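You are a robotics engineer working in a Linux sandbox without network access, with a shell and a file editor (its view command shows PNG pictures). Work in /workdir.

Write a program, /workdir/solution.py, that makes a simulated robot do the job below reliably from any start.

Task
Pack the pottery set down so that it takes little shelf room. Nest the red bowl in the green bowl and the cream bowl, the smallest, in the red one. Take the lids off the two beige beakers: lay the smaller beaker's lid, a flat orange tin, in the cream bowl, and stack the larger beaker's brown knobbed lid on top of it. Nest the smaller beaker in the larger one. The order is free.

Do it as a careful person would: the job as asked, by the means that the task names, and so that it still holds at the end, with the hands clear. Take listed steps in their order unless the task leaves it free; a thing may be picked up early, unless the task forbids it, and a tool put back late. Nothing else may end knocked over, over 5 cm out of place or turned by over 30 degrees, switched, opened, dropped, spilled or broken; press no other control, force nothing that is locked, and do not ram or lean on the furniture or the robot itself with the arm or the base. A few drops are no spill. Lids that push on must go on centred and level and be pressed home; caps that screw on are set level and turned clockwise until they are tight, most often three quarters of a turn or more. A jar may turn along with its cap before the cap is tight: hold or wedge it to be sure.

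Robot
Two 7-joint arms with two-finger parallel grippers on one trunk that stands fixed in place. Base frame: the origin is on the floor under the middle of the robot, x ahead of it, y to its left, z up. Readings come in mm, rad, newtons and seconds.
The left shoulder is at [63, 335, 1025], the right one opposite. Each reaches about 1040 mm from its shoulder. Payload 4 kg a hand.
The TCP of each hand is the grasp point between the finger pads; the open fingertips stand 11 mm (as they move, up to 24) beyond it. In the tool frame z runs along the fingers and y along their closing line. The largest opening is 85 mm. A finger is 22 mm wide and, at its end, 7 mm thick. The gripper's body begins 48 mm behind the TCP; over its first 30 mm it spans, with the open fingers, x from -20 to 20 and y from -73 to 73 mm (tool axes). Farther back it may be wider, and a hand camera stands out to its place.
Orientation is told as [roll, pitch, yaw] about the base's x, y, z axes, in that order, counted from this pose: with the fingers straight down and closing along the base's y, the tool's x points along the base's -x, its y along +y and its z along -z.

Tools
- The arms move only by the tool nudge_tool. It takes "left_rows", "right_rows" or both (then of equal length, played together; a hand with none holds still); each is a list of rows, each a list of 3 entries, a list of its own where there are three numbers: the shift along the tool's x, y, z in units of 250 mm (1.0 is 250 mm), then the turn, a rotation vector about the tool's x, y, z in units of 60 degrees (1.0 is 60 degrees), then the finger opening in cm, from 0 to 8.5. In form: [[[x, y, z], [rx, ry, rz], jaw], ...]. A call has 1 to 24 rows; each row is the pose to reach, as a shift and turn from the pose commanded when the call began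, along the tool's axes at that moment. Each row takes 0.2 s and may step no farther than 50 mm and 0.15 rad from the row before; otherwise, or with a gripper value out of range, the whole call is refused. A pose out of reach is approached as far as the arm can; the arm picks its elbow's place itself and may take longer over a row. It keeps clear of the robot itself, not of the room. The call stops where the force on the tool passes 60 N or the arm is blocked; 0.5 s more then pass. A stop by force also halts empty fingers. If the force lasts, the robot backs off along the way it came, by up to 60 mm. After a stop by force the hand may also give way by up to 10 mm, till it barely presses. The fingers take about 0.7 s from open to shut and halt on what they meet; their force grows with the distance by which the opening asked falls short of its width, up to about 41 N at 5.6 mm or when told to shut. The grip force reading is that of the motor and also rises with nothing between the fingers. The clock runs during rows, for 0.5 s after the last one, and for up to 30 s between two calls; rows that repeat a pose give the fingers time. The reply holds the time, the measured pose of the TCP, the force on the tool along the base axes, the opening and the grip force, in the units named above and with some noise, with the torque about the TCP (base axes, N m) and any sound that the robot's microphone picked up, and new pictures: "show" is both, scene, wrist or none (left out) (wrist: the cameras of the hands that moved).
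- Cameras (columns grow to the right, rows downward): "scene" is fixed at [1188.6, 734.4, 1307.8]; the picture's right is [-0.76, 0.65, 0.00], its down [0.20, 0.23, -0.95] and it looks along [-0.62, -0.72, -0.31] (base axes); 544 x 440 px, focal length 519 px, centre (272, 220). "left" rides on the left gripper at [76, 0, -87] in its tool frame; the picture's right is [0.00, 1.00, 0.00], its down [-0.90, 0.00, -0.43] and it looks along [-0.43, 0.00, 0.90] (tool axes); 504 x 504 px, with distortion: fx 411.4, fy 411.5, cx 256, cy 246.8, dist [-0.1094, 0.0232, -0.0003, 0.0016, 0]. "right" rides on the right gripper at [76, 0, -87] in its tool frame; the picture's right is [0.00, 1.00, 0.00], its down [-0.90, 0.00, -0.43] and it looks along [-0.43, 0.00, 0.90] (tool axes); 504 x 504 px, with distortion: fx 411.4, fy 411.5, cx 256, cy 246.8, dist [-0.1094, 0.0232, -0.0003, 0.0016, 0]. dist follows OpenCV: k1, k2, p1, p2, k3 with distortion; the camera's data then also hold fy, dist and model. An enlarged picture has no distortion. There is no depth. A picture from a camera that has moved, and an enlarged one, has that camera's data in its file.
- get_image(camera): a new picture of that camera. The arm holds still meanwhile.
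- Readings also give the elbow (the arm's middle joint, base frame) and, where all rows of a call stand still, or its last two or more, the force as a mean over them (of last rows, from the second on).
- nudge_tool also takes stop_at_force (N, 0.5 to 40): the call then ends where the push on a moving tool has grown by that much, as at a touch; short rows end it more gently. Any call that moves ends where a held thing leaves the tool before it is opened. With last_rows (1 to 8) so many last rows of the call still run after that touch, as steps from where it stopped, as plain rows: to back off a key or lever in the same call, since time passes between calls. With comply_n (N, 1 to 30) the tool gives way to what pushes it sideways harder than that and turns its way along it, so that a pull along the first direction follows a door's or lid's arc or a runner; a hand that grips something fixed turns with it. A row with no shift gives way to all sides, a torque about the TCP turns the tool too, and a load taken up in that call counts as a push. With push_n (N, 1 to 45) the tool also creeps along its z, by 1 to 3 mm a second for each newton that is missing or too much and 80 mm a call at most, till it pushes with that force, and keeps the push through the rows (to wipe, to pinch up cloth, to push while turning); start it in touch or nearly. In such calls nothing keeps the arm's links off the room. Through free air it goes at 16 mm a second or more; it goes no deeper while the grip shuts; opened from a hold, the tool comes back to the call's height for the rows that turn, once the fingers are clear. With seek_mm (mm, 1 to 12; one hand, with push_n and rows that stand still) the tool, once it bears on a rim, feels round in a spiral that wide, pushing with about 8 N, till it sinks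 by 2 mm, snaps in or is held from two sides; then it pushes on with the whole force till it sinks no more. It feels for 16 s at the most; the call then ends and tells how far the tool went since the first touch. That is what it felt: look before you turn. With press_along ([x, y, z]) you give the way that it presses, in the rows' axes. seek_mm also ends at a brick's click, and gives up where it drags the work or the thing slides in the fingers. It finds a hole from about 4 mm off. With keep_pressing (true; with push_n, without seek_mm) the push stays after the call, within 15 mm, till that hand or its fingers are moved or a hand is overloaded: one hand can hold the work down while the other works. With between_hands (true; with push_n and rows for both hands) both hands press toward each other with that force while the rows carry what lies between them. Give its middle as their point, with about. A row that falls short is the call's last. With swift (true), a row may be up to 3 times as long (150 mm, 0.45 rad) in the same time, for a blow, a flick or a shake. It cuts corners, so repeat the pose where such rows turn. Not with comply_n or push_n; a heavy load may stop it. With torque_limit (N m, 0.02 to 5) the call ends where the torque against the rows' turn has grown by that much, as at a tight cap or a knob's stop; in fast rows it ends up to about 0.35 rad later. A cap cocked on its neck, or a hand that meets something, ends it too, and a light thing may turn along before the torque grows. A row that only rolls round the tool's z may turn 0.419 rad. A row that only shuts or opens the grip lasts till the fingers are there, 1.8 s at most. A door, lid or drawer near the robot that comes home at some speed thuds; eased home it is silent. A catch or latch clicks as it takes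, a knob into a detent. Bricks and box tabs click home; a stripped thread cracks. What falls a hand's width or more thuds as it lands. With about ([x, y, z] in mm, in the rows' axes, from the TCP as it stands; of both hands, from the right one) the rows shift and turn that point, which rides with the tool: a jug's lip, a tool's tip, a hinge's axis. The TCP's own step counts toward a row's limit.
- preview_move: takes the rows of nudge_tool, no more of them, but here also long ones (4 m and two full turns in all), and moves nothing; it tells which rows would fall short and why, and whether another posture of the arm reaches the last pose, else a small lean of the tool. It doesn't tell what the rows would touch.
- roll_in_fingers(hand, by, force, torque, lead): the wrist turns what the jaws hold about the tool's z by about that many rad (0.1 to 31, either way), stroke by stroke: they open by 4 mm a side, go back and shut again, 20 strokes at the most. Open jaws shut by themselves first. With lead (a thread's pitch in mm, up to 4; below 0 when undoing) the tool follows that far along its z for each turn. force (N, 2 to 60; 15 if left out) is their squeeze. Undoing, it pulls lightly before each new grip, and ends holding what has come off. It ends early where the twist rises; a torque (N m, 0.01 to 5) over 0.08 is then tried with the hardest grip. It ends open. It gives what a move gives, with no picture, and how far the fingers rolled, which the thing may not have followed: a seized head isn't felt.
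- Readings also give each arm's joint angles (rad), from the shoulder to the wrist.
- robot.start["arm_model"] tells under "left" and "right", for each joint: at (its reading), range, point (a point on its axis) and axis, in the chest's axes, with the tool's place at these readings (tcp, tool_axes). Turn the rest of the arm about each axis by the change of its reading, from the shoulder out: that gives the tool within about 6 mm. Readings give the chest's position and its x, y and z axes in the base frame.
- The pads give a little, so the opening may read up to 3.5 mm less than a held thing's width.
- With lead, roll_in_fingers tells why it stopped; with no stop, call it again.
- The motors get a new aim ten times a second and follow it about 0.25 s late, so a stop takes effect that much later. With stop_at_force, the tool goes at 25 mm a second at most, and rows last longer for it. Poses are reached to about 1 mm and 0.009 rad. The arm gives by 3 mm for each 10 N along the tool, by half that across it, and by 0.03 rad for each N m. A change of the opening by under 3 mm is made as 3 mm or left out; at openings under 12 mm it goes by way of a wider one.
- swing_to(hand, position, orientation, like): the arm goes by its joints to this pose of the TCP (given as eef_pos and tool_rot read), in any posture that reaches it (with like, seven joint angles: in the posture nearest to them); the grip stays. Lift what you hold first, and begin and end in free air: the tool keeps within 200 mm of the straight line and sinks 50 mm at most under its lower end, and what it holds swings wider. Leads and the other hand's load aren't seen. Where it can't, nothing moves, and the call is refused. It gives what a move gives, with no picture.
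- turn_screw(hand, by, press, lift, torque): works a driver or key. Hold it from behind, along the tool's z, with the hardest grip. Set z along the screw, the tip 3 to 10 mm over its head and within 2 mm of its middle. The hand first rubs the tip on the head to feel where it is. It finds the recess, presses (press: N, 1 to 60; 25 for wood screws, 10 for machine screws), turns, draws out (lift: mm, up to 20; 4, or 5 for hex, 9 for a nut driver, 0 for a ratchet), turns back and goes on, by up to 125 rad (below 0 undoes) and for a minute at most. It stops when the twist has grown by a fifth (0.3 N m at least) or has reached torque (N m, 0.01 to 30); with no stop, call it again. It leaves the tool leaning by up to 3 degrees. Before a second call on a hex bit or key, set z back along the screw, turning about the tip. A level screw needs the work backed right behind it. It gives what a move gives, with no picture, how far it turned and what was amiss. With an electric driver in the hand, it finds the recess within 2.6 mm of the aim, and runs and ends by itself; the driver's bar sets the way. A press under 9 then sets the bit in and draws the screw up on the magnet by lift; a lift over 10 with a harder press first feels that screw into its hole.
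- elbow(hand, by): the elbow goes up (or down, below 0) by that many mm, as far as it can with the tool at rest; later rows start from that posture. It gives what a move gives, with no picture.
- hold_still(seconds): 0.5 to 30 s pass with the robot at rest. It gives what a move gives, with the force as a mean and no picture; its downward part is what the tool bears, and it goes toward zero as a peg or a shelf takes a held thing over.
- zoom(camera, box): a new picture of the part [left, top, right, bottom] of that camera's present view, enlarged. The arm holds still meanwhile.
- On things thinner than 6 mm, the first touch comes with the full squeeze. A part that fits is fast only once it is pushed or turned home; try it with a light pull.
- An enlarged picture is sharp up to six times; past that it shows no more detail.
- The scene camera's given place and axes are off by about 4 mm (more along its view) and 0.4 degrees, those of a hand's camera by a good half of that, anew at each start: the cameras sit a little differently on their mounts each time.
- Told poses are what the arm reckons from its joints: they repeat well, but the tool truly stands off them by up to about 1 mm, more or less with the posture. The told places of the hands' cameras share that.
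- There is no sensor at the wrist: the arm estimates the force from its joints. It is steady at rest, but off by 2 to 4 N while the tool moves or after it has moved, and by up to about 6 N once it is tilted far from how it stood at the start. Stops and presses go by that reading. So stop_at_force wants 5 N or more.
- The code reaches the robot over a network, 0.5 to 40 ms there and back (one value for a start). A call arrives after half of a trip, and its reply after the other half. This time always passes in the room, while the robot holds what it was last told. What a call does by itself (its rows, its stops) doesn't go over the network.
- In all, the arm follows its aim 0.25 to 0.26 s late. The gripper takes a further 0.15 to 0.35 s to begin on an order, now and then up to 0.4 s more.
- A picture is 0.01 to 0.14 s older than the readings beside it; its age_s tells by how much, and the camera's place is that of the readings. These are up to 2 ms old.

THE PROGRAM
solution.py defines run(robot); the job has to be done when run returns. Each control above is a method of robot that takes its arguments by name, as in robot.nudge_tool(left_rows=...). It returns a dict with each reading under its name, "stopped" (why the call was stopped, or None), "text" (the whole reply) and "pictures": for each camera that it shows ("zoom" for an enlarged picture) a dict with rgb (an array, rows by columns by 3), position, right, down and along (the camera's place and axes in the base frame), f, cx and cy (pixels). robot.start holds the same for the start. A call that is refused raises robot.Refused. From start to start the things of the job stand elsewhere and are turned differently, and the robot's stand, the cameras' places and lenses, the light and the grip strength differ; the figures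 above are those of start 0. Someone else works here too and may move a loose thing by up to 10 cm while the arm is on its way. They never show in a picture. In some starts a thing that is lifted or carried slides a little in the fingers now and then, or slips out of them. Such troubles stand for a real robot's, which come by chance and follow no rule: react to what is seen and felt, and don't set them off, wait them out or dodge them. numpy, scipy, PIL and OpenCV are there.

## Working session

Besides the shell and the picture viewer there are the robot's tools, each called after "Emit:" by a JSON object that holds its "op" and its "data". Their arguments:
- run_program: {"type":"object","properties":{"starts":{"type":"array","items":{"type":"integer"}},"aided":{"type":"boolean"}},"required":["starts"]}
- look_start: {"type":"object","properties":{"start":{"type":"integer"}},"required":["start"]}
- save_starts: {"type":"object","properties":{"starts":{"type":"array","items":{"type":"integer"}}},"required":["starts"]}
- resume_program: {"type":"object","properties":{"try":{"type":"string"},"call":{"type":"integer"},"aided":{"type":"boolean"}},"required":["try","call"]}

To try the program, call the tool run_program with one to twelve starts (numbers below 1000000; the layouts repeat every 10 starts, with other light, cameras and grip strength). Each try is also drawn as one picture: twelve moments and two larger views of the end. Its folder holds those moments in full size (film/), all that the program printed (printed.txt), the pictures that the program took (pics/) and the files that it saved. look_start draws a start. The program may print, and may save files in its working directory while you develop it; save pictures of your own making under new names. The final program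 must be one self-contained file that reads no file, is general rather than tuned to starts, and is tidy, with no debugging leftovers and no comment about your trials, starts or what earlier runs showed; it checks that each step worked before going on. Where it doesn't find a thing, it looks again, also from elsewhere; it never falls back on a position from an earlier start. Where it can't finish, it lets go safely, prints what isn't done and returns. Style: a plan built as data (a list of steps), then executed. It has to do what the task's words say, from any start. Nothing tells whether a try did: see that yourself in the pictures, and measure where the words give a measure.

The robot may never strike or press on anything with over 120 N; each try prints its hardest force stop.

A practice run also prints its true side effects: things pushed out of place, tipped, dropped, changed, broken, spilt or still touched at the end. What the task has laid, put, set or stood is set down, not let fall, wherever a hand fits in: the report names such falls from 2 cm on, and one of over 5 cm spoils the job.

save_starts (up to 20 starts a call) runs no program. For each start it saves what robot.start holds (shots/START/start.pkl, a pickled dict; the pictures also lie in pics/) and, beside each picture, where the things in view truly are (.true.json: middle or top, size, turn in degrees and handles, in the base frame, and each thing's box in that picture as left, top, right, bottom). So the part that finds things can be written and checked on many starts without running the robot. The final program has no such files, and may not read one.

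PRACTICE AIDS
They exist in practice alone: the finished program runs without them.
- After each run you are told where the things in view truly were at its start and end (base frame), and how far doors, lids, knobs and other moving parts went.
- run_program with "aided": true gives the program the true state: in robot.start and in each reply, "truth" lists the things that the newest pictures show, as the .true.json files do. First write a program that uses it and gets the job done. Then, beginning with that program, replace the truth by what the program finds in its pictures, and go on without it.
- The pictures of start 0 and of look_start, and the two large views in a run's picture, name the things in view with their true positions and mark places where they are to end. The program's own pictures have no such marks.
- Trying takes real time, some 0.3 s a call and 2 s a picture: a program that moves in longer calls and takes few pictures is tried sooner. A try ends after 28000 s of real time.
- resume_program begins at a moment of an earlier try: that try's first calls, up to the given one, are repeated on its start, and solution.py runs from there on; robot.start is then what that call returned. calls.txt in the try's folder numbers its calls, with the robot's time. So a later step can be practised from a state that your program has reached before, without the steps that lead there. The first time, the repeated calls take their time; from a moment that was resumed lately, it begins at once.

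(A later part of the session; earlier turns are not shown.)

View /tmp/m.png

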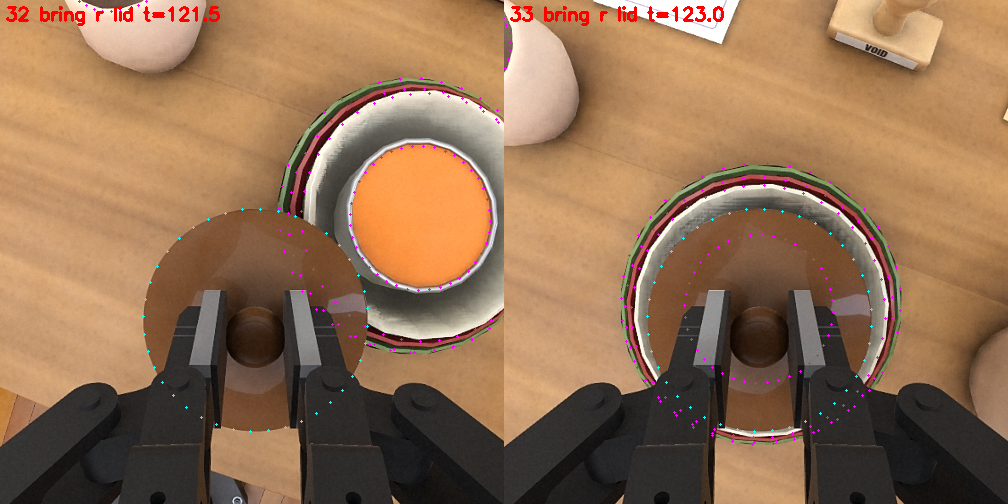

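```bash
cd /workdir/dev && ./build.sh && wc -l ../solution.py && cat build.sh && cat src/a_head.py src/b_vision.py
```

```text
1435 solution.py
1435 ../solution.py
#!/bin/sh
cd /workdir/dev/src
cat a_head.py b_vision.py c_scene.py d_hand.py e_job.py > ../pure.py
if [ "$1" = final ]; then cp ../pure.py /workdir/solution.py
elif [ "$1" = pure ]; then exit 0
else cat ../pure.py x_log.py > /workdir/solution.py; fi
cd /workdir && python3 -c "import solution" && wc -l solution.py
"""Pack a pottery set: nest three bowls, stack two lids in them, nest two beakers.

Lengths are in mm, in the base frame; angles are in degrees unless named otherwise.
"""
import contextlib
import copy
import itertools
import math
from dataclasses import dataclass, field

import cv2
import numpy as np
from scipy.optimize import least_squares
from scipy.spatial.transform import Rotation


# ----------------------------------------------------------------------------------------------
# The set and the plan
# ----------------------------------------------------------------------------------------------

@dataclass(frozen=True)
class Shape:
    """A round piece: its outline, and how it is taken."""
    label: str
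    outline: tuple          # (radius, height) from the foot up
    highest: float          # how far over the table its foot can come to rest
    grip: str               # "rim": one finger on each side of the wall; "pinch": across the top
    width: float            # what lies between the pads
    opening: float          # of the jaws on the way in
    depth: float            # how far below the top the pads reach

    @property
    def radius(self):
        return max(r for r, _ in self.outline)

    @property
    def height(self):
        return self.outline[-1][1]


SHAPES = {
    "green": Shape("green bowl", ((32, 0), (58, 28), (65, 56)), 0, "rim", 4, 32, 13),
    "red": Shape("red bowl", ((29, 0), (53, 28), (60, 56)), 24, "rim", 4, 32, 13),
    "cream": Shape("cream bowl", ((27, 0), (49, 28), (55, 56)), 36, "rim", 4, 32, 13),
    "large": Shape("larger beaker", ((31, 0), (43, 28), (44, 94)), 0, "rim", 4, 32, 13),
    "small": Shape("smaller beaker", ((26, 0), (35, 30), (30, 70)), 60, "pinch", 55, 80, 9),
    "tin": Shape("orange tin", ((35, 0), (35, 30)), 72, "pinch", 70, 85, 9),
    "lid": Shape("brown lid", ((36, 0), (43, 7), (10, 21), (10, 40)), 96, "pinch", 20, 50, 13),
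}

REACH = 1080            # from the middle of the robot; nothing farther off is a piece of the set
BOWL_SIDE = 45          # the bowls are not quite round: their flatter sides lie this far apart
BEAKERS = {"tin": "small", "lid": "large"}      # what each lid covers at first

# How far the foot of a piece lies over the foot of the piece that bears it.
SEATS = {("lid", "large"): 94, ("lid", "tin"): 30, ("tin", "small"): 70, ("tin", "cream"): 19,
         ("cream", "red"): 6, ("red", "green"): 6, ("small", "large"): 6}


@dataclass(frozen=True)
class Step:
    """Put `piece` in or on `onto`."""
    piece: str
    onto: str
    finger_gap: float       # least height of the fingertips over the top of `onto`
    max_pitch: float        # most lean of the hand, about the closing line, that leaves it room
    slack: float            # how far over its seat the piece may seem to lie once it is there
    twists: tuple = (0, 0, 0)   # turns about the vertical to try, one after the other, till it goes in

    def __str__(self):
        return f"put the {SHAPES[self.piece].label} in or on the {SHAPES[self.onto].label}"


PLAN = [
    Step("red", "green", finger_gap=4, max_pitch=45, slack=4.5),
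    Step("cream", "red", finger_gap=4, max_pitch=45, slack=4.5),
    Step("tin", "cream", finger_gap=-5, max_pitch=55, slack=7),
    Step("lid", "tin", finger_gap=0, max_pitch=50, slack=13),
    Step("small", "large", finger_gap=-1, max_pitch=55, slack=9, twists=(0, 20, -20, 10, -10, 30)),
]


class Trouble(Exception):
    """Something did not go as planned; the step is begun again from a fresh look."""


# ----------------------------------------------------------------------------------------------
# Geometry
# ----------------------------------------------------------------------------------------------

UP = np.array([0.0, 0.0, 1.0])
FINGERS_DOWN = np.diag([-1.0, 1.0, -1.0])


@dataclass
class Place:
    """Where a piece is: the middle of its foot, and its axis."""
    foot: np.ndarray
    axis: np.ndarray = field(default_factory=UP.copy)

    @property
    def tilt(self):
        return math.degrees(math.acos(np.clip(self.axis[2], -1, 1)))

    def at(self, height):
        return self.foot + height * self.axis

    def seen_from(self, pose):
        """This place in the frame of a pose (origin, axes)."""
        return Place((self.foot - pose[0]) @ pose[1], self.axis @ pose[1])

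    def carried_by(self, pose):
        """This place, given in the frame of a pose, in the base frame."""
        return Place(pose[0] + pose[1] @ self.foot, pose[1] @ self.axis)


def norm(v):
    return float(np.linalg.norm(v))


def unit(v):
    return np.asarray(v, float) / max(norm(v), 1e-9)


def turn(axis, degrees):
    return Rotation.from_rotvec(unit(axis) * math.radians(degrees)).as_matrix()


def turn_onto(a, b):
    """The least rotation that takes direction a to direction b."""
    across = np.cross(a, b)
    return turn(across, math.degrees(math.atan2(norm(across), np.dot(a, b))))


def bearing(v):
    return math.degrees(math.atan2(v[1], v[0]))


def wrap(degrees, period=360):
    return (degrees + period / 2) % period - period / 2


def apart(a, b):
    """Distance in plan."""
    return norm(np.asarray(a)[:2] - np.asarray(b)[:2])


def spokes(axis, count):
    """Unit vectors all round an axis."""
    angles = np.linspace(0, 2 * math.pi, count, endpoint=False)
    return np.c_[np.cos(angles), np.sin(angles), np.zeros(count)] @ turn_onto(UP, axis).T


def lattice(*ranges):
    """All combinations of the values, one in each row."""
    return np.stack(np.meshgrid(*ranges, indexing="ij"), -1).reshape(-1, len(ranges)).astype(float)


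def pitched(pitch, yaw=0.0):
    """Tool axes with the fingers leaning forward by pitch, the camera on top."""
    return turn(UP, yaw) @ turn([0, -1, 0], pitch) @ np.diag([1.0, -1.0, -1.0])


def fingertip(opening):
    """How far the fingertips stand beyond the TCP; they swing on 57 mm links."""
    return math.sqrt(57.15 ** 2 - (opening / 2 - 5.8) ** 2) - 32.85


# ----------------------------------------------------------------------------------------------
# Seeing: every piece is found by the circles of its rim
# ----------------------------------------------------------------------------------------------

@dataclass(frozen=True)
class Edge:
    """A circle on a piece. Outward over it, one of the tints (weights of log R, G, B) falls."""
    radius: float
    height: float
    tints: tuple
    bleed: float = 0.0      # pixels by which blur moves the edge outward

    def fall(self, inner, outer):
        """1 or more at a clear edge."""
        return ((inner - outer) @ np.float32(self.tints).T).max(axis=-1) / 0.3


@dataclass(frozen=True)
class Look:
    """How a piece shows in a picture."""
    hue: tuple              # log(red / green) and log(green / blue) inside the rim
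    leeway: float           # how far light and gloss may take the hue from that
    edges: tuple
    glare: tuple = ()       # further hues that it takes on where the red channel is saturated

    def hue_gap(self, colours):
        warm, yellow = colours[..., 0] - colours[..., 1], colours[..., 1] - colours[..., 2]
        gap = np.hypot(warm - self.hue[0], yellow - self.hue[1])
        for hue in self.glare:
            gap = np.where(colours[..., 0] > SATURATED, np.minimum(gap, np.hypot(warm - hue[0], yellow - hue[1])), gap)
        return gap

    def likeness(self, colours):
        return np.clip(4 - 3.5 * self.hue_gap(colours) / self.leeway, 0, 1)


SATURATED = math.log(235)
DARKER, PALER = ((0, -1.5, 0),), ((0, 0, 1),)
LOOKS = {
    "green": Look((-0.16, 0.50), 0.33, (Edge(64.7, 54, ((-2, 2, 0),)),)),
    "red": Look((0.95, 0.09), 0.70, (Edge(60.0, 54, ((1, -2, 1),), -0.5),)),
    "cream": Look((0.06, 0.16), 0.28, (Edge(54.7, 54, PALER, 0.37),)),
    "large": Look((0.24, 0.24), 0.28, (Edge(39.8, 94, DARKER, -0.35), Edge(44.05, 93.5, PALER, 0.35))),
    "small": Look((0.24, 0.24), 0.28, (Edge(26.15, 70, DARKER, -0.35),)),
    "tin": Look((0.53, 0.73), 0.45, (Edge(32.55, 31, ((1, 0, -1),), -0.66),), glare=((0.31, 0.52), (0.16, 0.40))),
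    "lid": Look((0.39, 0.44), 0.27, (Edge(43.1, 7, ((1, -2, 0), (1, 0, -1))),)),
}

# Edges of a fully open finger in the tool frame: two ends, and the way to the brighter side.
FINGER_EDGES = (((11, 43.7, -24), (11, 43.7, 4), (0, 1, 0)),
                ((11, 44.7, -26.1), (11, 47.5, -26.1), (0, 0, 1.5)),
                ((-11, 42.6, -22), (-11, 42.6, 6), (0, -1, 0)),
                ((-8, 42.6, 11.2), (6, 42.6, 11.2), (0, -1, 0)))


@dataclass
class Sighting:
    place: Place
    sight: np.ndarray       # from the camera to the middle of the rim
    seen: float             # share of the rim that nothing hides
    match: float            # share of that which shows as an edge where it should

    @property
    def merit(self):
        return self.match * math.sqrt(self.seen)

    def at_level(self, level):
        """The place on the same line of sight where the piece stands upright at that height."""
        return Place(self.place.foot + self.sight * (level - self.place.foot[2]) / self.sight[2])


class View:
    """One picture, with its camera and with what is known to hide things in it."""

    def __init__(self, picture, offset=0.0, cast=0.0):
        self.origin = np.asarray(picture["position"], float) + offset
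        self.axes = np.array([picture[k] for k in ("right", "down", "along")], float)
        self.focal = np.float32([picture["f"], picture.get("fy", picture["f"])])
        self.centre = np.float32([picture["cx"], picture["cy"]])
        self.lens = [float(k) for k in picture.get("dist", (0, 0, 0, 0))[:4]]
        self.colours = np.log(cv2.GaussianBlur(np.float32(picture["rgb"]), (0, 0), 0.8) + 12) - np.float32(cast)
        self.free = np.ones(self.colours.shape[:2], np.float32)

    def pixels(self, points):
        local = np.float32(points - self.origin) @ np.float32(self.axes.T)
        depth = np.maximum(local[..., 2], 1)
        x, y = (np.clip(local[..., k] / depth, -1.0, 1.0) for k in (0, 1))
        k1, k2, p1, p2 = self.lens
        r2 = x * x + y * y
        gain = 1 + r2 * (k1 + k2 * r2)
        x, y = (x * gain + 2 * p1 * x * y + p2 * (r2 + 2 * x * x),
                y * gain + 2 * p2 * x * y + p1 * (r2 + 2 * y * y))
        return np.stack([x, y], -1) * self.focal + self.centre

    def read(self, points):
        """(log colours, whether in plain view) at a table of points."""
        pixels = self.pixels(points)
        parts = np.array_split(pixels, 1 + len(pixels) // 30000)
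        colours, free = (np.concatenate([cv2.remap(image, part, None, cv2.INTER_LINEAR) for part in parts])
                         for image in (self.colours, self.free))
        return colours, free > 0.99

    def share(self, centre, radius):
        """How much of a level circle is in plain view."""
        return self.read(centre + radius * spokes(UP, 36)[None])[1].mean()

    def grain(self, point):
        """The size of a pixel there."""
        return norm(point - self.origin) / float(self.focal[0])

    def hide(self, points):
        """Disregard the part of the picture that the convex body round these points covers."""
        cv2.fillConvexPoly(self.free, cv2.convexHull(np.int32(self.pixels(points))), 0)

    def hide_rings(self, place, rings, margin):
        self.hide(np.vstack([place.at(z) + (r + margin) * spokes(place.axis, 32) for r, z in rings]))

    def hide_fingers(self, pose, opening):
        tcp, axes = pose
        tip, half = fingertip(opening), opening / 2
        pad = ((12, half - 1, tip + 1), (12, half + 8, tip + 1), (12, half - 1, tip - 60), (14, half + 17, tip - 25))
        link = ((15, half + 2, tip - 38), (16, half + 26, tip - 36), (20, half / 2 + 52, -60), (20, half / 2, -60))
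        for part, side in itertools.product((pad, link), (1, -1)):
            self.hide(tcp + np.vstack([np.multiply(part, (s, side, 1)) for s in (1, -1)]) @ axes.T)


def camera_offset(view, pose):
    """How far the camera sits off its told place (tool axes), judged by the open fingers."""
    tcp, axes = pose
    mirrors = ([1, 1, 1], [1, -1, 1])
    points = np.vstack([np.linspace(a, b, 10) * m for a, b, _ in FINGER_EDGES for m in mirrors])
    across = np.vstack([np.tile(way, (10, 1)) * m for _, _, way in FINGER_EDGES for m in mirrors])
    offset = np.zeros(3)
    for step, width, enough in ((1.0, 0.8, 0.4), (0.2, 0.35, 1.5)):
        trials = offset + step * lattice(*[np.arange(-7, 8)] * 3)
        bright, dark = (view.read(tcp + (points + by * across - trials[:, None]) @ axes.T)[0][..., 1]
                        for by in (width, -width))
        offset = trials[np.minimum(bright - dark, enough).mean(axis=1).argmax()]
    return offset


def colour_cast(view, pose):
    """What light and camera add to log R, G, B, judged by the grey flanks of the open fingers."""
    flanks = lattice([11], [-46, 46], np.arange(-20, 3, 2))
    grey = np.median(view.read((pose[0] + flanks @ pose[1].T)[None])[0][0], axis=0)
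    return np.clip(grey - grey[0], -0.3, 0.3)


def rough_scores(view, look, feet, turns, slack):
    """How well the rim shows for each of many guesses that are good to about slack mm."""
    rays = np.swapaxes(turns @ spokes(UP, 32).T, -1, -2)
    scores = []
    for edge in look.edges:
        centres = (feet + edge.height * turns[..., 2])[:, None]
        (inner, free_in), (outer, free_out) = (view.read(centres + (edge.radius + by) * rays)
                                               for by in (-slack, slack))
        score = np.clip(edge.fall(inner, outer), 0, 1) * look.likeness(inner)
        scores.append(np.where(free_in & free_out, score, 0.3).mean(axis=1))
    return np.mean(scores, axis=0)


def edge_points(view, look, edge, place, reach):
    """(points, strengths, share in view) of the best edge on each spoke, within reach of the circle."""
    centre, rays = place.at(edge.height), spokes(place.axis, 80)
    step = view.grain(centre) / 2
    span, count = max(3, round(0.7 / step)), math.ceil(reach / step)
    offsets = np.arange(-count - 2 * span, count + span + 1) * step
    colours, free = view.read(centre + (edge.radius + offsets)[:, None, None] * rays)
    body, inner, middle, outer = (slice(k * span, k * span + 2 * count + 1) for k in range(4))
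    fall = np.where(free[inner] & free[outer], edge.fall(colours[inner], colours[outer]), 0)
    likeness = look.likeness(colours)
    own = 1.5 * np.tanh(fall / 1.5) * likeness[body] * (0.5 + 0.5 * likeness[inner])
    offsets = offsets[middle, None]
    best = np.argmax(own * (1 - 0.5 * (offsets / reach) ** 2), axis=0), np.arange(len(rays))
    peak = np.clip(fall - 0.7 * fall[best], 0, None) * (np.abs(offsets - offsets[best[0], 0]) < (span + 1) * step)
    found = (offsets * peak).sum(axis=0) / (peak.sum(axis=0) + 1e-9)
    seen = free[inner][count] & free[outer][count]
    return (centre + (edge.radius + found)[:, None] * rays)[seen], np.clip(own[best], 0, 1)[seen], seen.mean()


def misses(view, points, edge, place):
    """How far outside the circle the lines of sight through the points pass."""
    centre, sights = place.at(edge.height), points - view.origin
    hits = view.origin + sights * ((centre - view.origin) @ place.axis / (sights @ place.axis))[:, None]
    return np.linalg.norm(hits - centre, axis=1) - edge.radius - edge.bleed * view.grain(centre)


def fit_rim(view, look, place, prior):
    """Sighting of the piece, from a place within a few mm; prior(place) gives further residuals."""
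    height, slack = look.edges[0].height, 0.6 + view.grain(place.foot)

    def moved(change):
        axis = unit(place.axis + change[3:] @ spokes(place.axis, 4)[:2] / 50)
        return Place(place.at(height) + change[:3] - height * axis, axis)

    def residuals(change):
        trial = moved(change)
        return np.concatenate([weight * misses(view, points, edge, trial) for edge, points, weight in found]
                              + [prior(trial)])

    for reach in (5, 4, 3, 2, 1.5, 1.5):
        found, hits = [], []
        for edge in look.edges:
            points, strength, seen = edge_points(view, look, edge, place, reach * slack)
            miss = misses(view, points, edge, place) / slack
            found.append((edge, points, strength / (1 + (1.5 * miss / reach) ** 2) / slack))
            hits += list((strength > 0.35) & (np.abs(miss) < 0.9))
        place = moved(least_squares(residuals, np.zeros(5), max_nfev=4).x)
    return Sighting(place, place.at(height) - view.origin, seen, float(np.mean(hits or 0)))


def has_hue(view, look, centres, axis=UP, count=48):
    """For each centre: whether what lies inside a rim round it is more like this piece than any other."""
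    colours, free = view.read(centres[:, None] + (look.edges[0].radius - 6) * spokes(axis, count))
    likest = np.min([other.hue_gap(colours) for other in LOOKS.values()], axis=0)
    alike = free & (look.hue_gap(colours) < np.minimum(look.leeway, likest + 0.05))
    return alike.sum(axis=1) > np.maximum(free.sum(axis=1) / 2, count / 12)


def best_sighting(view, look, feet, turns, prior_from):
    """The best fit that starts from one of the guesses, under the prior that belongs to its start."""
    scores = rough_scores(view, look, feet, turns, 2.5)
    turns = np.broadcast_to(turns, (len(feet), 3, 3))
    sightings = []
    while not sightings or (len(sightings) < 3 and sightings[-1].match < 0.9 and scores.max() > 0.4):
        k = scores.argmax()
        start = Place(feet[k], turns[k][:, 2])
        sightings.append(fit_rim(view, look, start, prior_from(start)))
        scores[np.linalg.norm(feet - feet[k], axis=1) < 10] = 0
    return max(sightings, key=lambda sighting: sighting.merit)


def scatter(place, pivot, axes, spread):
    """Guesses (feet, turns) near a place: shifted along the axes and turned about them at the pivot."""
    draws = np.random.default_rng(0).normal(size=(4000, 6)) * spread * np.linspace(0, 1.5, 4000)[:, None]
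    turns = Rotation.from_rotvec(draws[:, 3:] @ axes.T, degrees=True).as_matrix()
    return pivot + draws[:, :3] @ axes.T + turns @ (place.foot - pivot), turns @ turn_onto(UP, place.axis)


def credible(view, look, sighting, covered=False):
    rim = sighting.place.at(look.edges[0].height)
    return sighting.match > 0.6 and sighting.seen > 0.15 and (
        covered or has_hue(view, look, rim[None], sighting.place.axis)[0])


def find_standing(view, name, feet, covered=False):
    """Sighting of a piece that stands on about one of the foot places; of a covered one only the rim shows."""
    look = LOOKS[name]
    radius, height = look.edges[0].radius, look.edges[0].height
    if not covered:
        feet = feet[has_hue(view, look, feet + height * UP, count=8)]
    if not len(feet):
        return None

    def prior(start, upright, level):
        return lambda place: np.r_[upright * place.axis[:2], level * (place.at(height) - start.at(height))[2]]

    def upright_from(start):
        """A short arc tells little of height and tilt."""
        return prior(start, 25, 0.1) if view.share(start.at(height), radius) > 0.65 else prior(start, 100, 2)

    sighting = best_sighting(view, look, feet, np.eye(3), upright_from)
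    if 0.3 < sighting.match < 0.9 and sighting.seen > 0.65 and not covered:
        guesses = scatter(sighting.place, sighting.place.at(height), np.eye(3), [3, 3, 8, 12, 12, 0])
        tilted = best_sighting(view, look, *guesses, lambda start: prior(start, 4, 0.1))
        if tilted.match > max(0.85, sighting.match + 0.1):
            sighting = tilted
    return sighting if credible(view, look, sighting, covered) else None


def find_held(view, name, pose, gripped, last):
    """Sighting of the piece in the fingers, which may have slid or swung since they shut on it."""
    shape, look, (tcp, axes) = SHAPES[name], LOOKS[name], pose
    pads = tcp + (fingertip(shape.width) - 6) * axes[:, 2]
    height = (pads - gripped.foot) @ gripped.axis
    by_rim = shape.grip == "rim"

    def prior(place):
        slide, swing = place.at(height) - gripped.at(height), place.axis - gripped.axis
        if by_rim:
            wall = np.interp(height, *np.transpose(shape.outline)[::-1]) - shape.width / 2
            gaps = np.r_[0.1 * slide, 0.6 * slide @ gripped.axis, 40 * swing,
                         0.5 * (norm(np.cross(pads - place.foot, place.axis)) - wall)]
        else:
            gaps = np.r_[slide @ axes * [0.2, 0.4, 0.2], swing @ axes * [25, 50, 25]]
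        return 1.5 * np.arcsinh(gaps / 1.5)

    guesses = scatter(last, pads, axes, [4, 1, 5, 7, 7, 7] if by_rim else [4, 1.5, 5, 2, 8, 1])
    sighting = best_sighting(view, look, *guesses, lambda start: prior)
    return sighting if credible(view, look, sighting) else None
```

```bash
cd /workdir/dev && cat src/c_scene.py src/d_hand.py
```

```text
# ----------------------------------------------------------------------------------------------
# What stands where
# ----------------------------------------------------------------------------------------------

def near(foot, reach, levels, step=3):
    """Foot places within reach of this one in plan, at these heights over it."""
    offsets = np.arange(-reach, reach + 1, step)
    return foot + lattice(offsets, offsets, levels)


def best_of(sightings):
    """The clearest of the sightings; a close one counts for more."""
    return max(filter(None, sightings), key=lambda s: s.merit - norm(s.sight) / 2000, default=None)


def search(view, name, levels):
    """Sighting of a piece anywhere in the picture, its foot at about one of the levels."""
    middle = view.origin + view.axes[2] * (levels[0] - view.origin[2]) / view.axes[2, 2]
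    feet = near(middle * [1, 1, 0], 420, levels, step=5)
    sighting = find_standing(view, name, feet[np.hypot(feet[:, 0], feet[:, 1]) < REACH])
    if sighting and sighting.merit > 0.7 and levels[0] - 18 < sighting.place.foot[2] < levels[-1] + 15:
        return sighting
    return None


def table_level(views):
    """Height of the table, from how large the bowls look; None if none shows."""
    levels = views[0].origin[2] + np.arange(-800, -300, 20)
    first = next(filter(None, (search(view, name, levels) for name in ("green", "red") for view in views)), None)
    if first is None:
        return None
    others = (search(view, name, first.place.foot[2:]) for view in views for name in ("green", "red", "cream"))
    return float(np.median([s.place.foot[2] for s in [first, *others] if s]))


class Scene:
    """The places of the pieces that stand, kept up from the pictures."""

    def __init__(self):
        self.table = None
        self.places = {}
        self.homes = []         # where pieces have stood: the table lies between, and is clear there

    def pile(self, name):
        """The pieces that stand in one pile with this one, itself included, from the lowest up."""
        foot = self.places[name].foot
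        names = [n for n, place in self.places.items() if apart(place.foot, foot) < 28]
        return sorted(names, key=lambda n: self.places[n].foot[2] - SHAPES[n].radius / 2)

    def above(self, name):
        pile = self.pile(name)
        return pile[pile.index(name) + 1:]

    def posts(self, skip=()):
        """The pieces as upright cylinders (x, y, top, radius)."""
        posts = []
        for name, place in self.places.items():
            if name not in skip:
                sag = math.sin(math.radians(place.tilt))
                posts += [(*(place.at(z) + r * sag * UP), r) for r, z in SHAPES[name].outline]
        return np.reshape(posts, (-1, 4))

    def top(self, name):
        return self.places[name].at(SHAPES[name].height)

    def seat(self, step):
        """Where the foot of the step's piece is to end."""
        return self.places[step.onto].foot + SEATS[step.piece, step.onto] * UP

    def is_done(self, step):
        if not {step.piece, step.onto} <= set(self.places):
            return False
        place, seat = self.places[step.piece], self.seat(step)
        return apart(place.foot, seat) < 14 and -10 < place.foot[2] - seat[2] < step.slack and place.tilt < 16

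    def over_table(self, point):
        hull = cv2.convexHull(np.float32(self.homes))
        return cv2.pointPolygonTest(hull, (float(point[0]), float(point[1])), True) > -15

    def free_spots(self, name):
        """Places on the table, between where the pieces have stood, with room for this piece."""
        posts, spots = self.posts([name]), []
        for part, (a, b) in itertools.product((0, 1, 0.5, 0.25, 0.75), itertools.combinations(self.homes, 2)):
            spot = np.array([*(a + part * (b - a)), self.table])
            room = np.min(np.linalg.norm(posts[:, :2] - spot[:2], axis=1) - posts[:, 3], initial=1e3)
            if room > SHAPES[name].radius + 35 and all(apart(spot, other) > 50 for other in spots):
                spots.append(spot)
        return spots

    def note(self, name, place):
        self.places[name] = place
        if all(apart(place.foot, home) > 30 for home in self.homes):
            self.homes.append(place.foot[:2].copy())

    def levels(self, name):
        return self.table + np.arange(0, SHAPES[name].highest + 1, 12)

    def bearer(self, views, piece, place, onto):
        """Where in plan `onto` is if it bears the piece there: if hidden by its height, else by its rim."""
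        seat = SEATS[piece, onto]
        foot = place.foot - seat * UP
        if seat >= SHAPES[onto].height:
            return foot[:2] if -19 < foot[2] - self.table < (15 if onto in BEAKERS.values() else 45) else None
        sightings = []
        feet = near(foot, 15, (6, 0, -6, -12, -18))
        for view in map(copy.deepcopy, views):
            view.hide_rings(place, SHAPES[piece].outline[-1:], 0)
            sightings.append(find_standing(view, onto, feet[feet[:, 2] > self.table - 8], covered=True))
        best = best_of(sightings)
        return best.place.foot[:2] if best and best.merit > 0.45 else None

    def resting_place(self, views, name, sighting):
        """Where on its line of sight a piece stands; from afar its size tells the height only roughly."""
        level = sighting.place.foot[2] - self.table
        if name == "lid" and level > 35:
            packed = sighting.at_level(self.table + sum(SEATS[step.piece, step.onto] for step in PLAN[:4]))
            if self.bearer(views, "tin", Place(packed.foot - SEATS["lid", "tin"] * UP), "cream") is not None:
                return packed
        if name in BEAKERS and level > SEATS[name, BEAKERS[name]] - 19:
            return sighting.at_level(self.table + SEATS[name, BEAKERS[name]])
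        return sighting.at_level(self.table) if level < 3 else sighting.place

    def find_all(self, views):
        """{name: place}, each pile from its top down. A covered piece is taken to sit in its seat."""
        found, bearers = {}, {}
        for name in ("lid", "tin", "cream", "red", "green", "small", "large"):
            if name not in found:
                sighting = best_of(search(view, name, self.levels(name)) for view in views)
                if sighting is None:
                    continue
                found[name] = self.resting_place(views, name, sighting)
            for onto in [below for above, below in SEATS if above == name and below not in found]:
                spot = self.bearer(views, name, found[name], onto)
                if spot is not None:
                    found[onto], bearers[name] = Place(np.r_[spot, found[name].foot[2] - SEATS[name, onto]]), onto
                    break
        for name in reversed(bearers.values()):
            below = bearers.get(name)
            found[name].foot[2] = found[below].foot[2] + SEATS[name, below] if below else self.table
        return found

    def read_survey(self, views):
        """Find all pieces anew; a place that was known more exactly is kept if it still holds."""
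        self.table = self.table or table_level(views)
        if self.table is None:
            return
        found = self.find_all(views)
        unmoved = {name for name, old in self.places.items() if name in found
                   and apart(old.foot, found[name].foot) < 10 and abs(old.foot[2] - found[name].foot[2]) < 12}
        unmoved |= {name for name in self.places if name not in found and unmoved & set(self.above(name))}
        self.places = {name: self.places[name] for name in unmoved}
        for name in set(found) - unmoved:
            self.note(name, found[name])

    def update(self, view, name):
        """Find a piece again in a close picture; what bears it has moved along. Tell whether it showed."""
        old, pile = self.places[name].foot, self.pile(name)
        whole = view.share(self.top(name), SHAPES[name].radius) > 0.65
        sighting = find_standing(view, name, near(old, 15, (-12, -6, 0, 6, 12) if whole else (0,)))
        if not sighting or sighting.match < 0.75:
            wider = find_standing(view, name, near(old, 124, (0,), step=4))
            sighting = best_of([sighting, wider if wider and wider.merit > 0.45 else None])
        if sighting is None:
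            return False
        shift = sighting.place.foot - old
        if norm(shift) > 8 and abs(shift[2]) < 15:
            for other in pile:
                self.note(other, Place(self.places[other].foot + shift * [1, 1, 0], self.places[other].axis))
        self.note(name, sighting.place)
        if whole and pile == [name] and SHAPES[name].grip == "rim" and norm(shift) < 8 and sighting.match > 0.9:
            self.refine_table(sighting.place.foot[2])
        return True

    def refine_table(self, level):
        """Take in the level at which a lone piece was seen to stand."""
        if abs(level - self.table) < 5:
            self.table += (level - self.table) / 2
            for name in set(self.places) & {"green", "large"}:
                self.places[name].foot[2] = self.table

    def is_gone(self, view, name):
        """Whether the picture plainly shows that the rim of a piece is not where it was."""
        if view.share(self.top(name), SHAPES[name].radius) < 0.2:
            return False
        return rough_scores(view, LOOKS[name], near(self.places[name].foot, 9, (0,)), np.eye(3), 2.5).max() < 0.33


# ----------------------------------------------------------------------------------------------
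# One arm
# ----------------------------------------------------------------------------------------------

class Hand:
    """Moves one arm along poses (TCP, tool axes) of the base frame."""
    TOUCH = 7               # N

    def __init__(self, robot, name):
        self.robot, self.name, self.reading = robot, name, robot.start
        self.jaw = 85.0
        self.holding = None     # name of the held piece
        self.held = None        # its place in the tool frame
        self.gripped = None     # the same, as it was when the fingers shut
        self.camera_offset = self.colour_cast = None
        self.last_look = None   # (view, pose)
        model = robot.start["arm_model"][name]
        chest = np.array(robot.start["chest axes"]).T
        points = np.array(model["point"]) @ chest.T + robot.start["chest position"]
        self.shoulder = points[1]
        self.span = norm(points[3] - points[1]) + norm(points[5] - points[3]) - 11
        self.wrist = norm(np.subtract(model["tcp"], model["point"][5]))
        self.wrist_limit = math.degrees(model["range"][5][1]) - 5
        self.side = 1 if name == "left" else -1

    @property
    def pose(self):
        axes = Rotation.from_euler("xyz", self.reading[self.name + "_tool_rot"]).as_matrix()
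        return np.array(self.reading[self.name + "_eef_pos"]), axes @ FINGERS_DOWN

    @property
    def width(self):
        return self.reading[self.name + "_grip_width"]

    @property
    def is_wound(self):
        """Whether the upper arm has rolled far from the plain posture."""
        return abs(self.reading[self.name + "_joint angles"][2]) > 1.0

    def toward(self, point):
        return bearing(np.asarray(point) - self.shoulder)

    def heading(self, tcp, axes):
        """Bearing of the tool's x, counted so that it never jumps within the wrist's range."""
        return self.toward(tcp) + wrap(bearing(axes[:, 0]) - self.toward(tcp))

    def can_roll(self, tcp, axes):
        return abs(self.heading(tcp, axes) - self.toward(tcp)) <= 135

    def spare_reach(self, tcp, axes):
        """How much farther the wrist could go; below 0 the pose is out of reach."""
        arm = tcp - self.wrist * axes[:, 2] - self.shoulder
        bend = math.degrees(math.acos(np.clip(unit(arm) @ axes[:, 2], -1, 1)))
        slack = math.degrees(math.acos(min(1.0, norm(arm) / (self.span + 11))))
        return min(self.span - norm(arm), norm(arm) - 300,
                   5 * (self.wrist_limit - bend + 1.1 * slack))

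    def eased(self, tcp, axes):
        """The pose, with the tool leaning outward as far as it takes to reach it."""
        across = np.cross(tcp - self.shoulder, UP)
        for lean in range(0, 60, 2):
            leaning = turn(across, lean) @ axes
            if self.spare_reach(tcp, leaning) >= 0:
                return tcp, leaning
        return tcp, axes

    def _call(self, control, **arguments):
        try:
            self.reading = control(**arguments)
        except self.robot.Refused as refusal:
            raise Trouble(f"the {self.name} arm refused: {refusal}") from refusal
        return self.reading["stopped"]

    def _nudge(self, rows, **options):
        stopped = self._call(self.robot.nudge_tool, **{self.name + "_rows": rows}, **options)
        if self.holding and ("left the tool" in (stopped or "") or self.width < 1.5):
            label, self.holding = SHAPES[self.holding].label, None
            raise Trouble(f"the {label} slipped out of the fingers")
        return stopped

    def follow(self, poses, pace=40.0, feel=False):
        """Go through the poses at `pace` mm a row. With `feel`, stop at a touch and return True."""
        track = [self.pose, *poses]
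        spins = [Rotation.from_matrix(a[1].T @ b[1]).as_rotvec() for a, b in zip(track, track[1:])]
        costs = [max(norm(b[0] - a[0]) / pace, norm(spin) / 0.12, 1e-6)
                 for a, b, spin in zip(track, track[1:], spins)]
        marks = np.r_[0, np.cumsum(costs)]
        aims = []
        for mark in np.linspace(0, marks[-1], math.ceil(marks[-1]) + 1)[1:]:
            k = min(np.searchsorted(marks, mark), len(costs)) - 1
            part = (mark - marks[k]) / costs[k]
            aims.append((track[k][0] + part * (track[k + 1][0] - track[k][0]),
                         track[k][1] @ Rotation.from_rotvec(part * spins[k]).as_matrix()))
        options = {"stop_at_force": self.TOUCH} if feel else {}
        aims += aims[-1:] * int(pace // 20)         # time to come to rest
        for first in range(0, len(aims), 24):
            tcp, axes = self.pose
            batch = aims[first:first + 24]
            rows = [[(axes.T @ (p - tcp) / 250).tolist(),
                     (Rotation.from_matrix(axes.T @ a).as_rotvec(degrees=True) / 60).tolist(),
                     self.jaw / 10] for p, a in batch]
            stopped = self._nudge(rows, **options)
            tcp, axes = self.pose
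            short, twist = norm(tcp - batch[-1][0]), Rotation.from_matrix(axes.T @ batch[-1][1]).magnitude()
            if feel and (stopped or 4 < short < 15):
                return True
            if stopped or short > 10 or twist > 0.06:
                raise Trouble(f"the {self.name} hand did not get there ({stopped or 'out of reach'})")
        return False

    def shift(self, by, pace=20.0, feel=False):
        tcp, axes = self.pose
        return self.follow([self.eased(tcp + by, axes)], pace, feel)

    def set_jaw(self, opening):
        self.jaw = float(np.clip(opening, 0, 85))
        self._nudge([[[0, 0, 0], [0, 0, 0], self.jaw / 10]] * 3)
        return self.width

    def let_go(self, opening):
        self.holding = None
        self.set_jaw(opening)

    def unwind(self, tcp, axes):
        """Swing through free air to a pose, in the plain elbow-up posture."""
        like = [-self.side * math.radians(self.toward(tcp)), 0.2, 0.0, 1.2, 0.0, 1.2, 0.0]
        angles = Rotation.from_matrix(axes @ FINGERS_DOWN).as_euler("xyz")
        self._call(self.robot.swing_to, hand=self.name, position=tcp.tolist(),
                   orientation=angles.tolist(), like=like)

    def hold(self, name, place):
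        self.holding = name
        self.held = self.gripped = place.seen_from(self.pose)

    def held_place(self, pose=None):
        return self.held.carried_by(pose or self.pose)

    def discs(self, pose):
        if self.holding:
            return discs_of(pose, self.width, SHAPES[self.holding], self.held_place(pose))
        return discs_of(pose, self.jaw)

    def look(self):
        """A view from this hand, with the fingers and their piece blanked out; the hold is measured anew."""
        picture, pose = self.robot.get_image(camera=self.name)["pictures"][self.name], self.pose
        if self.camera_offset is None:
            self.camera_offset = camera_offset(View(picture), pose)
            self.colour_cast = colour_cast(View(picture, pose[1] @ self.camera_offset), pose)
        view = View(picture, pose[1] @ self.camera_offset, self.colour_cast)
        view.hide_fingers(pose, self.width)
        if self.holding:
            sighting = find_held(view, self.holding, pose, self.gripped.carried_by(pose), self.held_place())
            if sighting:
                self.held = sighting.place.seen_from(pose)
            view.hide_rings(self.held_place(), SHAPES[self.holding].outline, 2)
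        self.last_look = view, pose
        return view

    def would_see(self, pose, points):
        """The share of the points that the camera would see from a pose, past fingers and piece."""
        view, (tcp, axes) = self.last_look
        return view.read(tcp + (points[None] - pose[0]) @ pose[1] @ axes.T)[1].mean()


# ----------------------------------------------------------------------------------------------
# Grips, clearance and routes
# ----------------------------------------------------------------------------------------------

@dataclass
class Grip:
    """The TCP and the tool's axes against an upright piece's foot, the fingers leaning along x."""
    offset: np.ndarray
    axes: np.ndarray
    pitch: float = 0.0

    def pose(self, foot, yaw, axis=UP):
        spin = turn_onto(UP, axis) @ turn(UP, yaw)
        return foot + spin @ self.offset, spin @ self.axes


def make_grip(offset, axes, pitch=0.0):
    back = turn(UP, -bearing(axes[:, 2]))
    return Grip(back @ offset, back @ axes, pitch)


def grips_for(shape, max_pitch):
    """The ways to take a piece; a leaning hand reaches farther and grips with its lower corner."""
    for pitch in np.arange(5 if shape.grip == "pinch" else 0, max_pitch + 1, 5):
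        pad = np.array([-min(7, pitch / 4), 0, fingertip(shape.width)])
        if shape.grip == "pinch":
            axes = pitched(pitch)
            yield make_grip((shape.height - shape.depth) * UP - axes @ pad, axes, pitch)
            continue
        (knee, knee_height), (rim, height) = shape.outline[-2:]
        wall = pitched(math.degrees(math.atan2(rim - knee, height - knee_height)))
        spot = np.array([shape.width / 2 - rim, 0, height]) + shape.depth * wall[:, 2]
        for roll in (90, -90):
            axes = wall @ turn(UP, roll) @ turn([0, 1, 0], pitch)
            yield make_grip(spot - axes @ pad, axes, pitch)


def hand_balls(opening):
    """The hand as balls (x, y, z, radius) in the tool frame; the first two are the fingertips."""
    tip, half = fingertip(opening), opening / 2
    pairs = [(half + 5, tip - 10, 10), (half + 7, tip - 28, 12), (half + 18, tip - 48, 16),
             (half / 2 + 36, -60, 18)]
    balls = [(0, s * y, z, r) for y, z, r in pairs for s in (1, -1)]
    balls += [(0, 0, -80, 34), (0, 0, -125, 42), (-38, 0, -105, 20), (86, 0, -101, 23),
              (62, 25, -155, 26), (62, -25, -155, 26)]
    return np.array(balls + [(0, 0, -z, 48) for z in (185, 245, 305)], float)


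def discs_of(pose, opening, shape=None, place=None):
    """Hand and held piece as level discs (x, y, lowest z, radius)."""
    tcp, axes = pose
    balls = hand_balls(opening)
    discs = np.c_[tcp + balls[:, :3] @ axes.T, balls[:, 3]]
    discs[:, 2] -= balls[:, 3]
    if shape is None:
        return discs
    sag = math.sin(math.radians(place.tilt))
    rings = list(shape.outline)
    rings += [((a[0] + b[0]) / 2, (a[1] + b[1]) / 2) for a, b in zip(rings, rings[1:])]
    return np.vstack([discs, [(*(place.at(z) - r * sag * UP), r) for r, z in rings]])


def lowest_tip(pose, opening):
    """Height of the lowest corner of the fingers."""
    return discs_of(pose, opening)[:2, 2].min() - 3.3 * abs(pose[1][2, 0])


def overlap(discs, posts, margin):
    """How far the discs must rise to clear the posts (x, y, top, radius) within margin of them."""
    if not len(posts):
        return -1e3
    gap = np.linalg.norm(discs[:, None, :2] - posts[None, :, :2], axis=2)
    near = gap < discs[:, None, 3] + posts[None, :, 3] + margin
    return float(np.where(near, posts[None, :, 2] - discs[:, None, 2], -1e3).max())


def blend(hand, start, end, part):
    """Tool axes part of the way from one pose to another, turning about the vertical."""
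    swing = hand.heading(*end) - hand.heading(*start)
    first = turn(UP, part * swing) @ start[1]
    last = turn(UP, (part - 1) * swing) @ end[1]
    rest = Rotation.from_matrix(first.T @ last).as_rotvec()
    return first @ Rotation.from_rotvec(part * rest).as_matrix()
```

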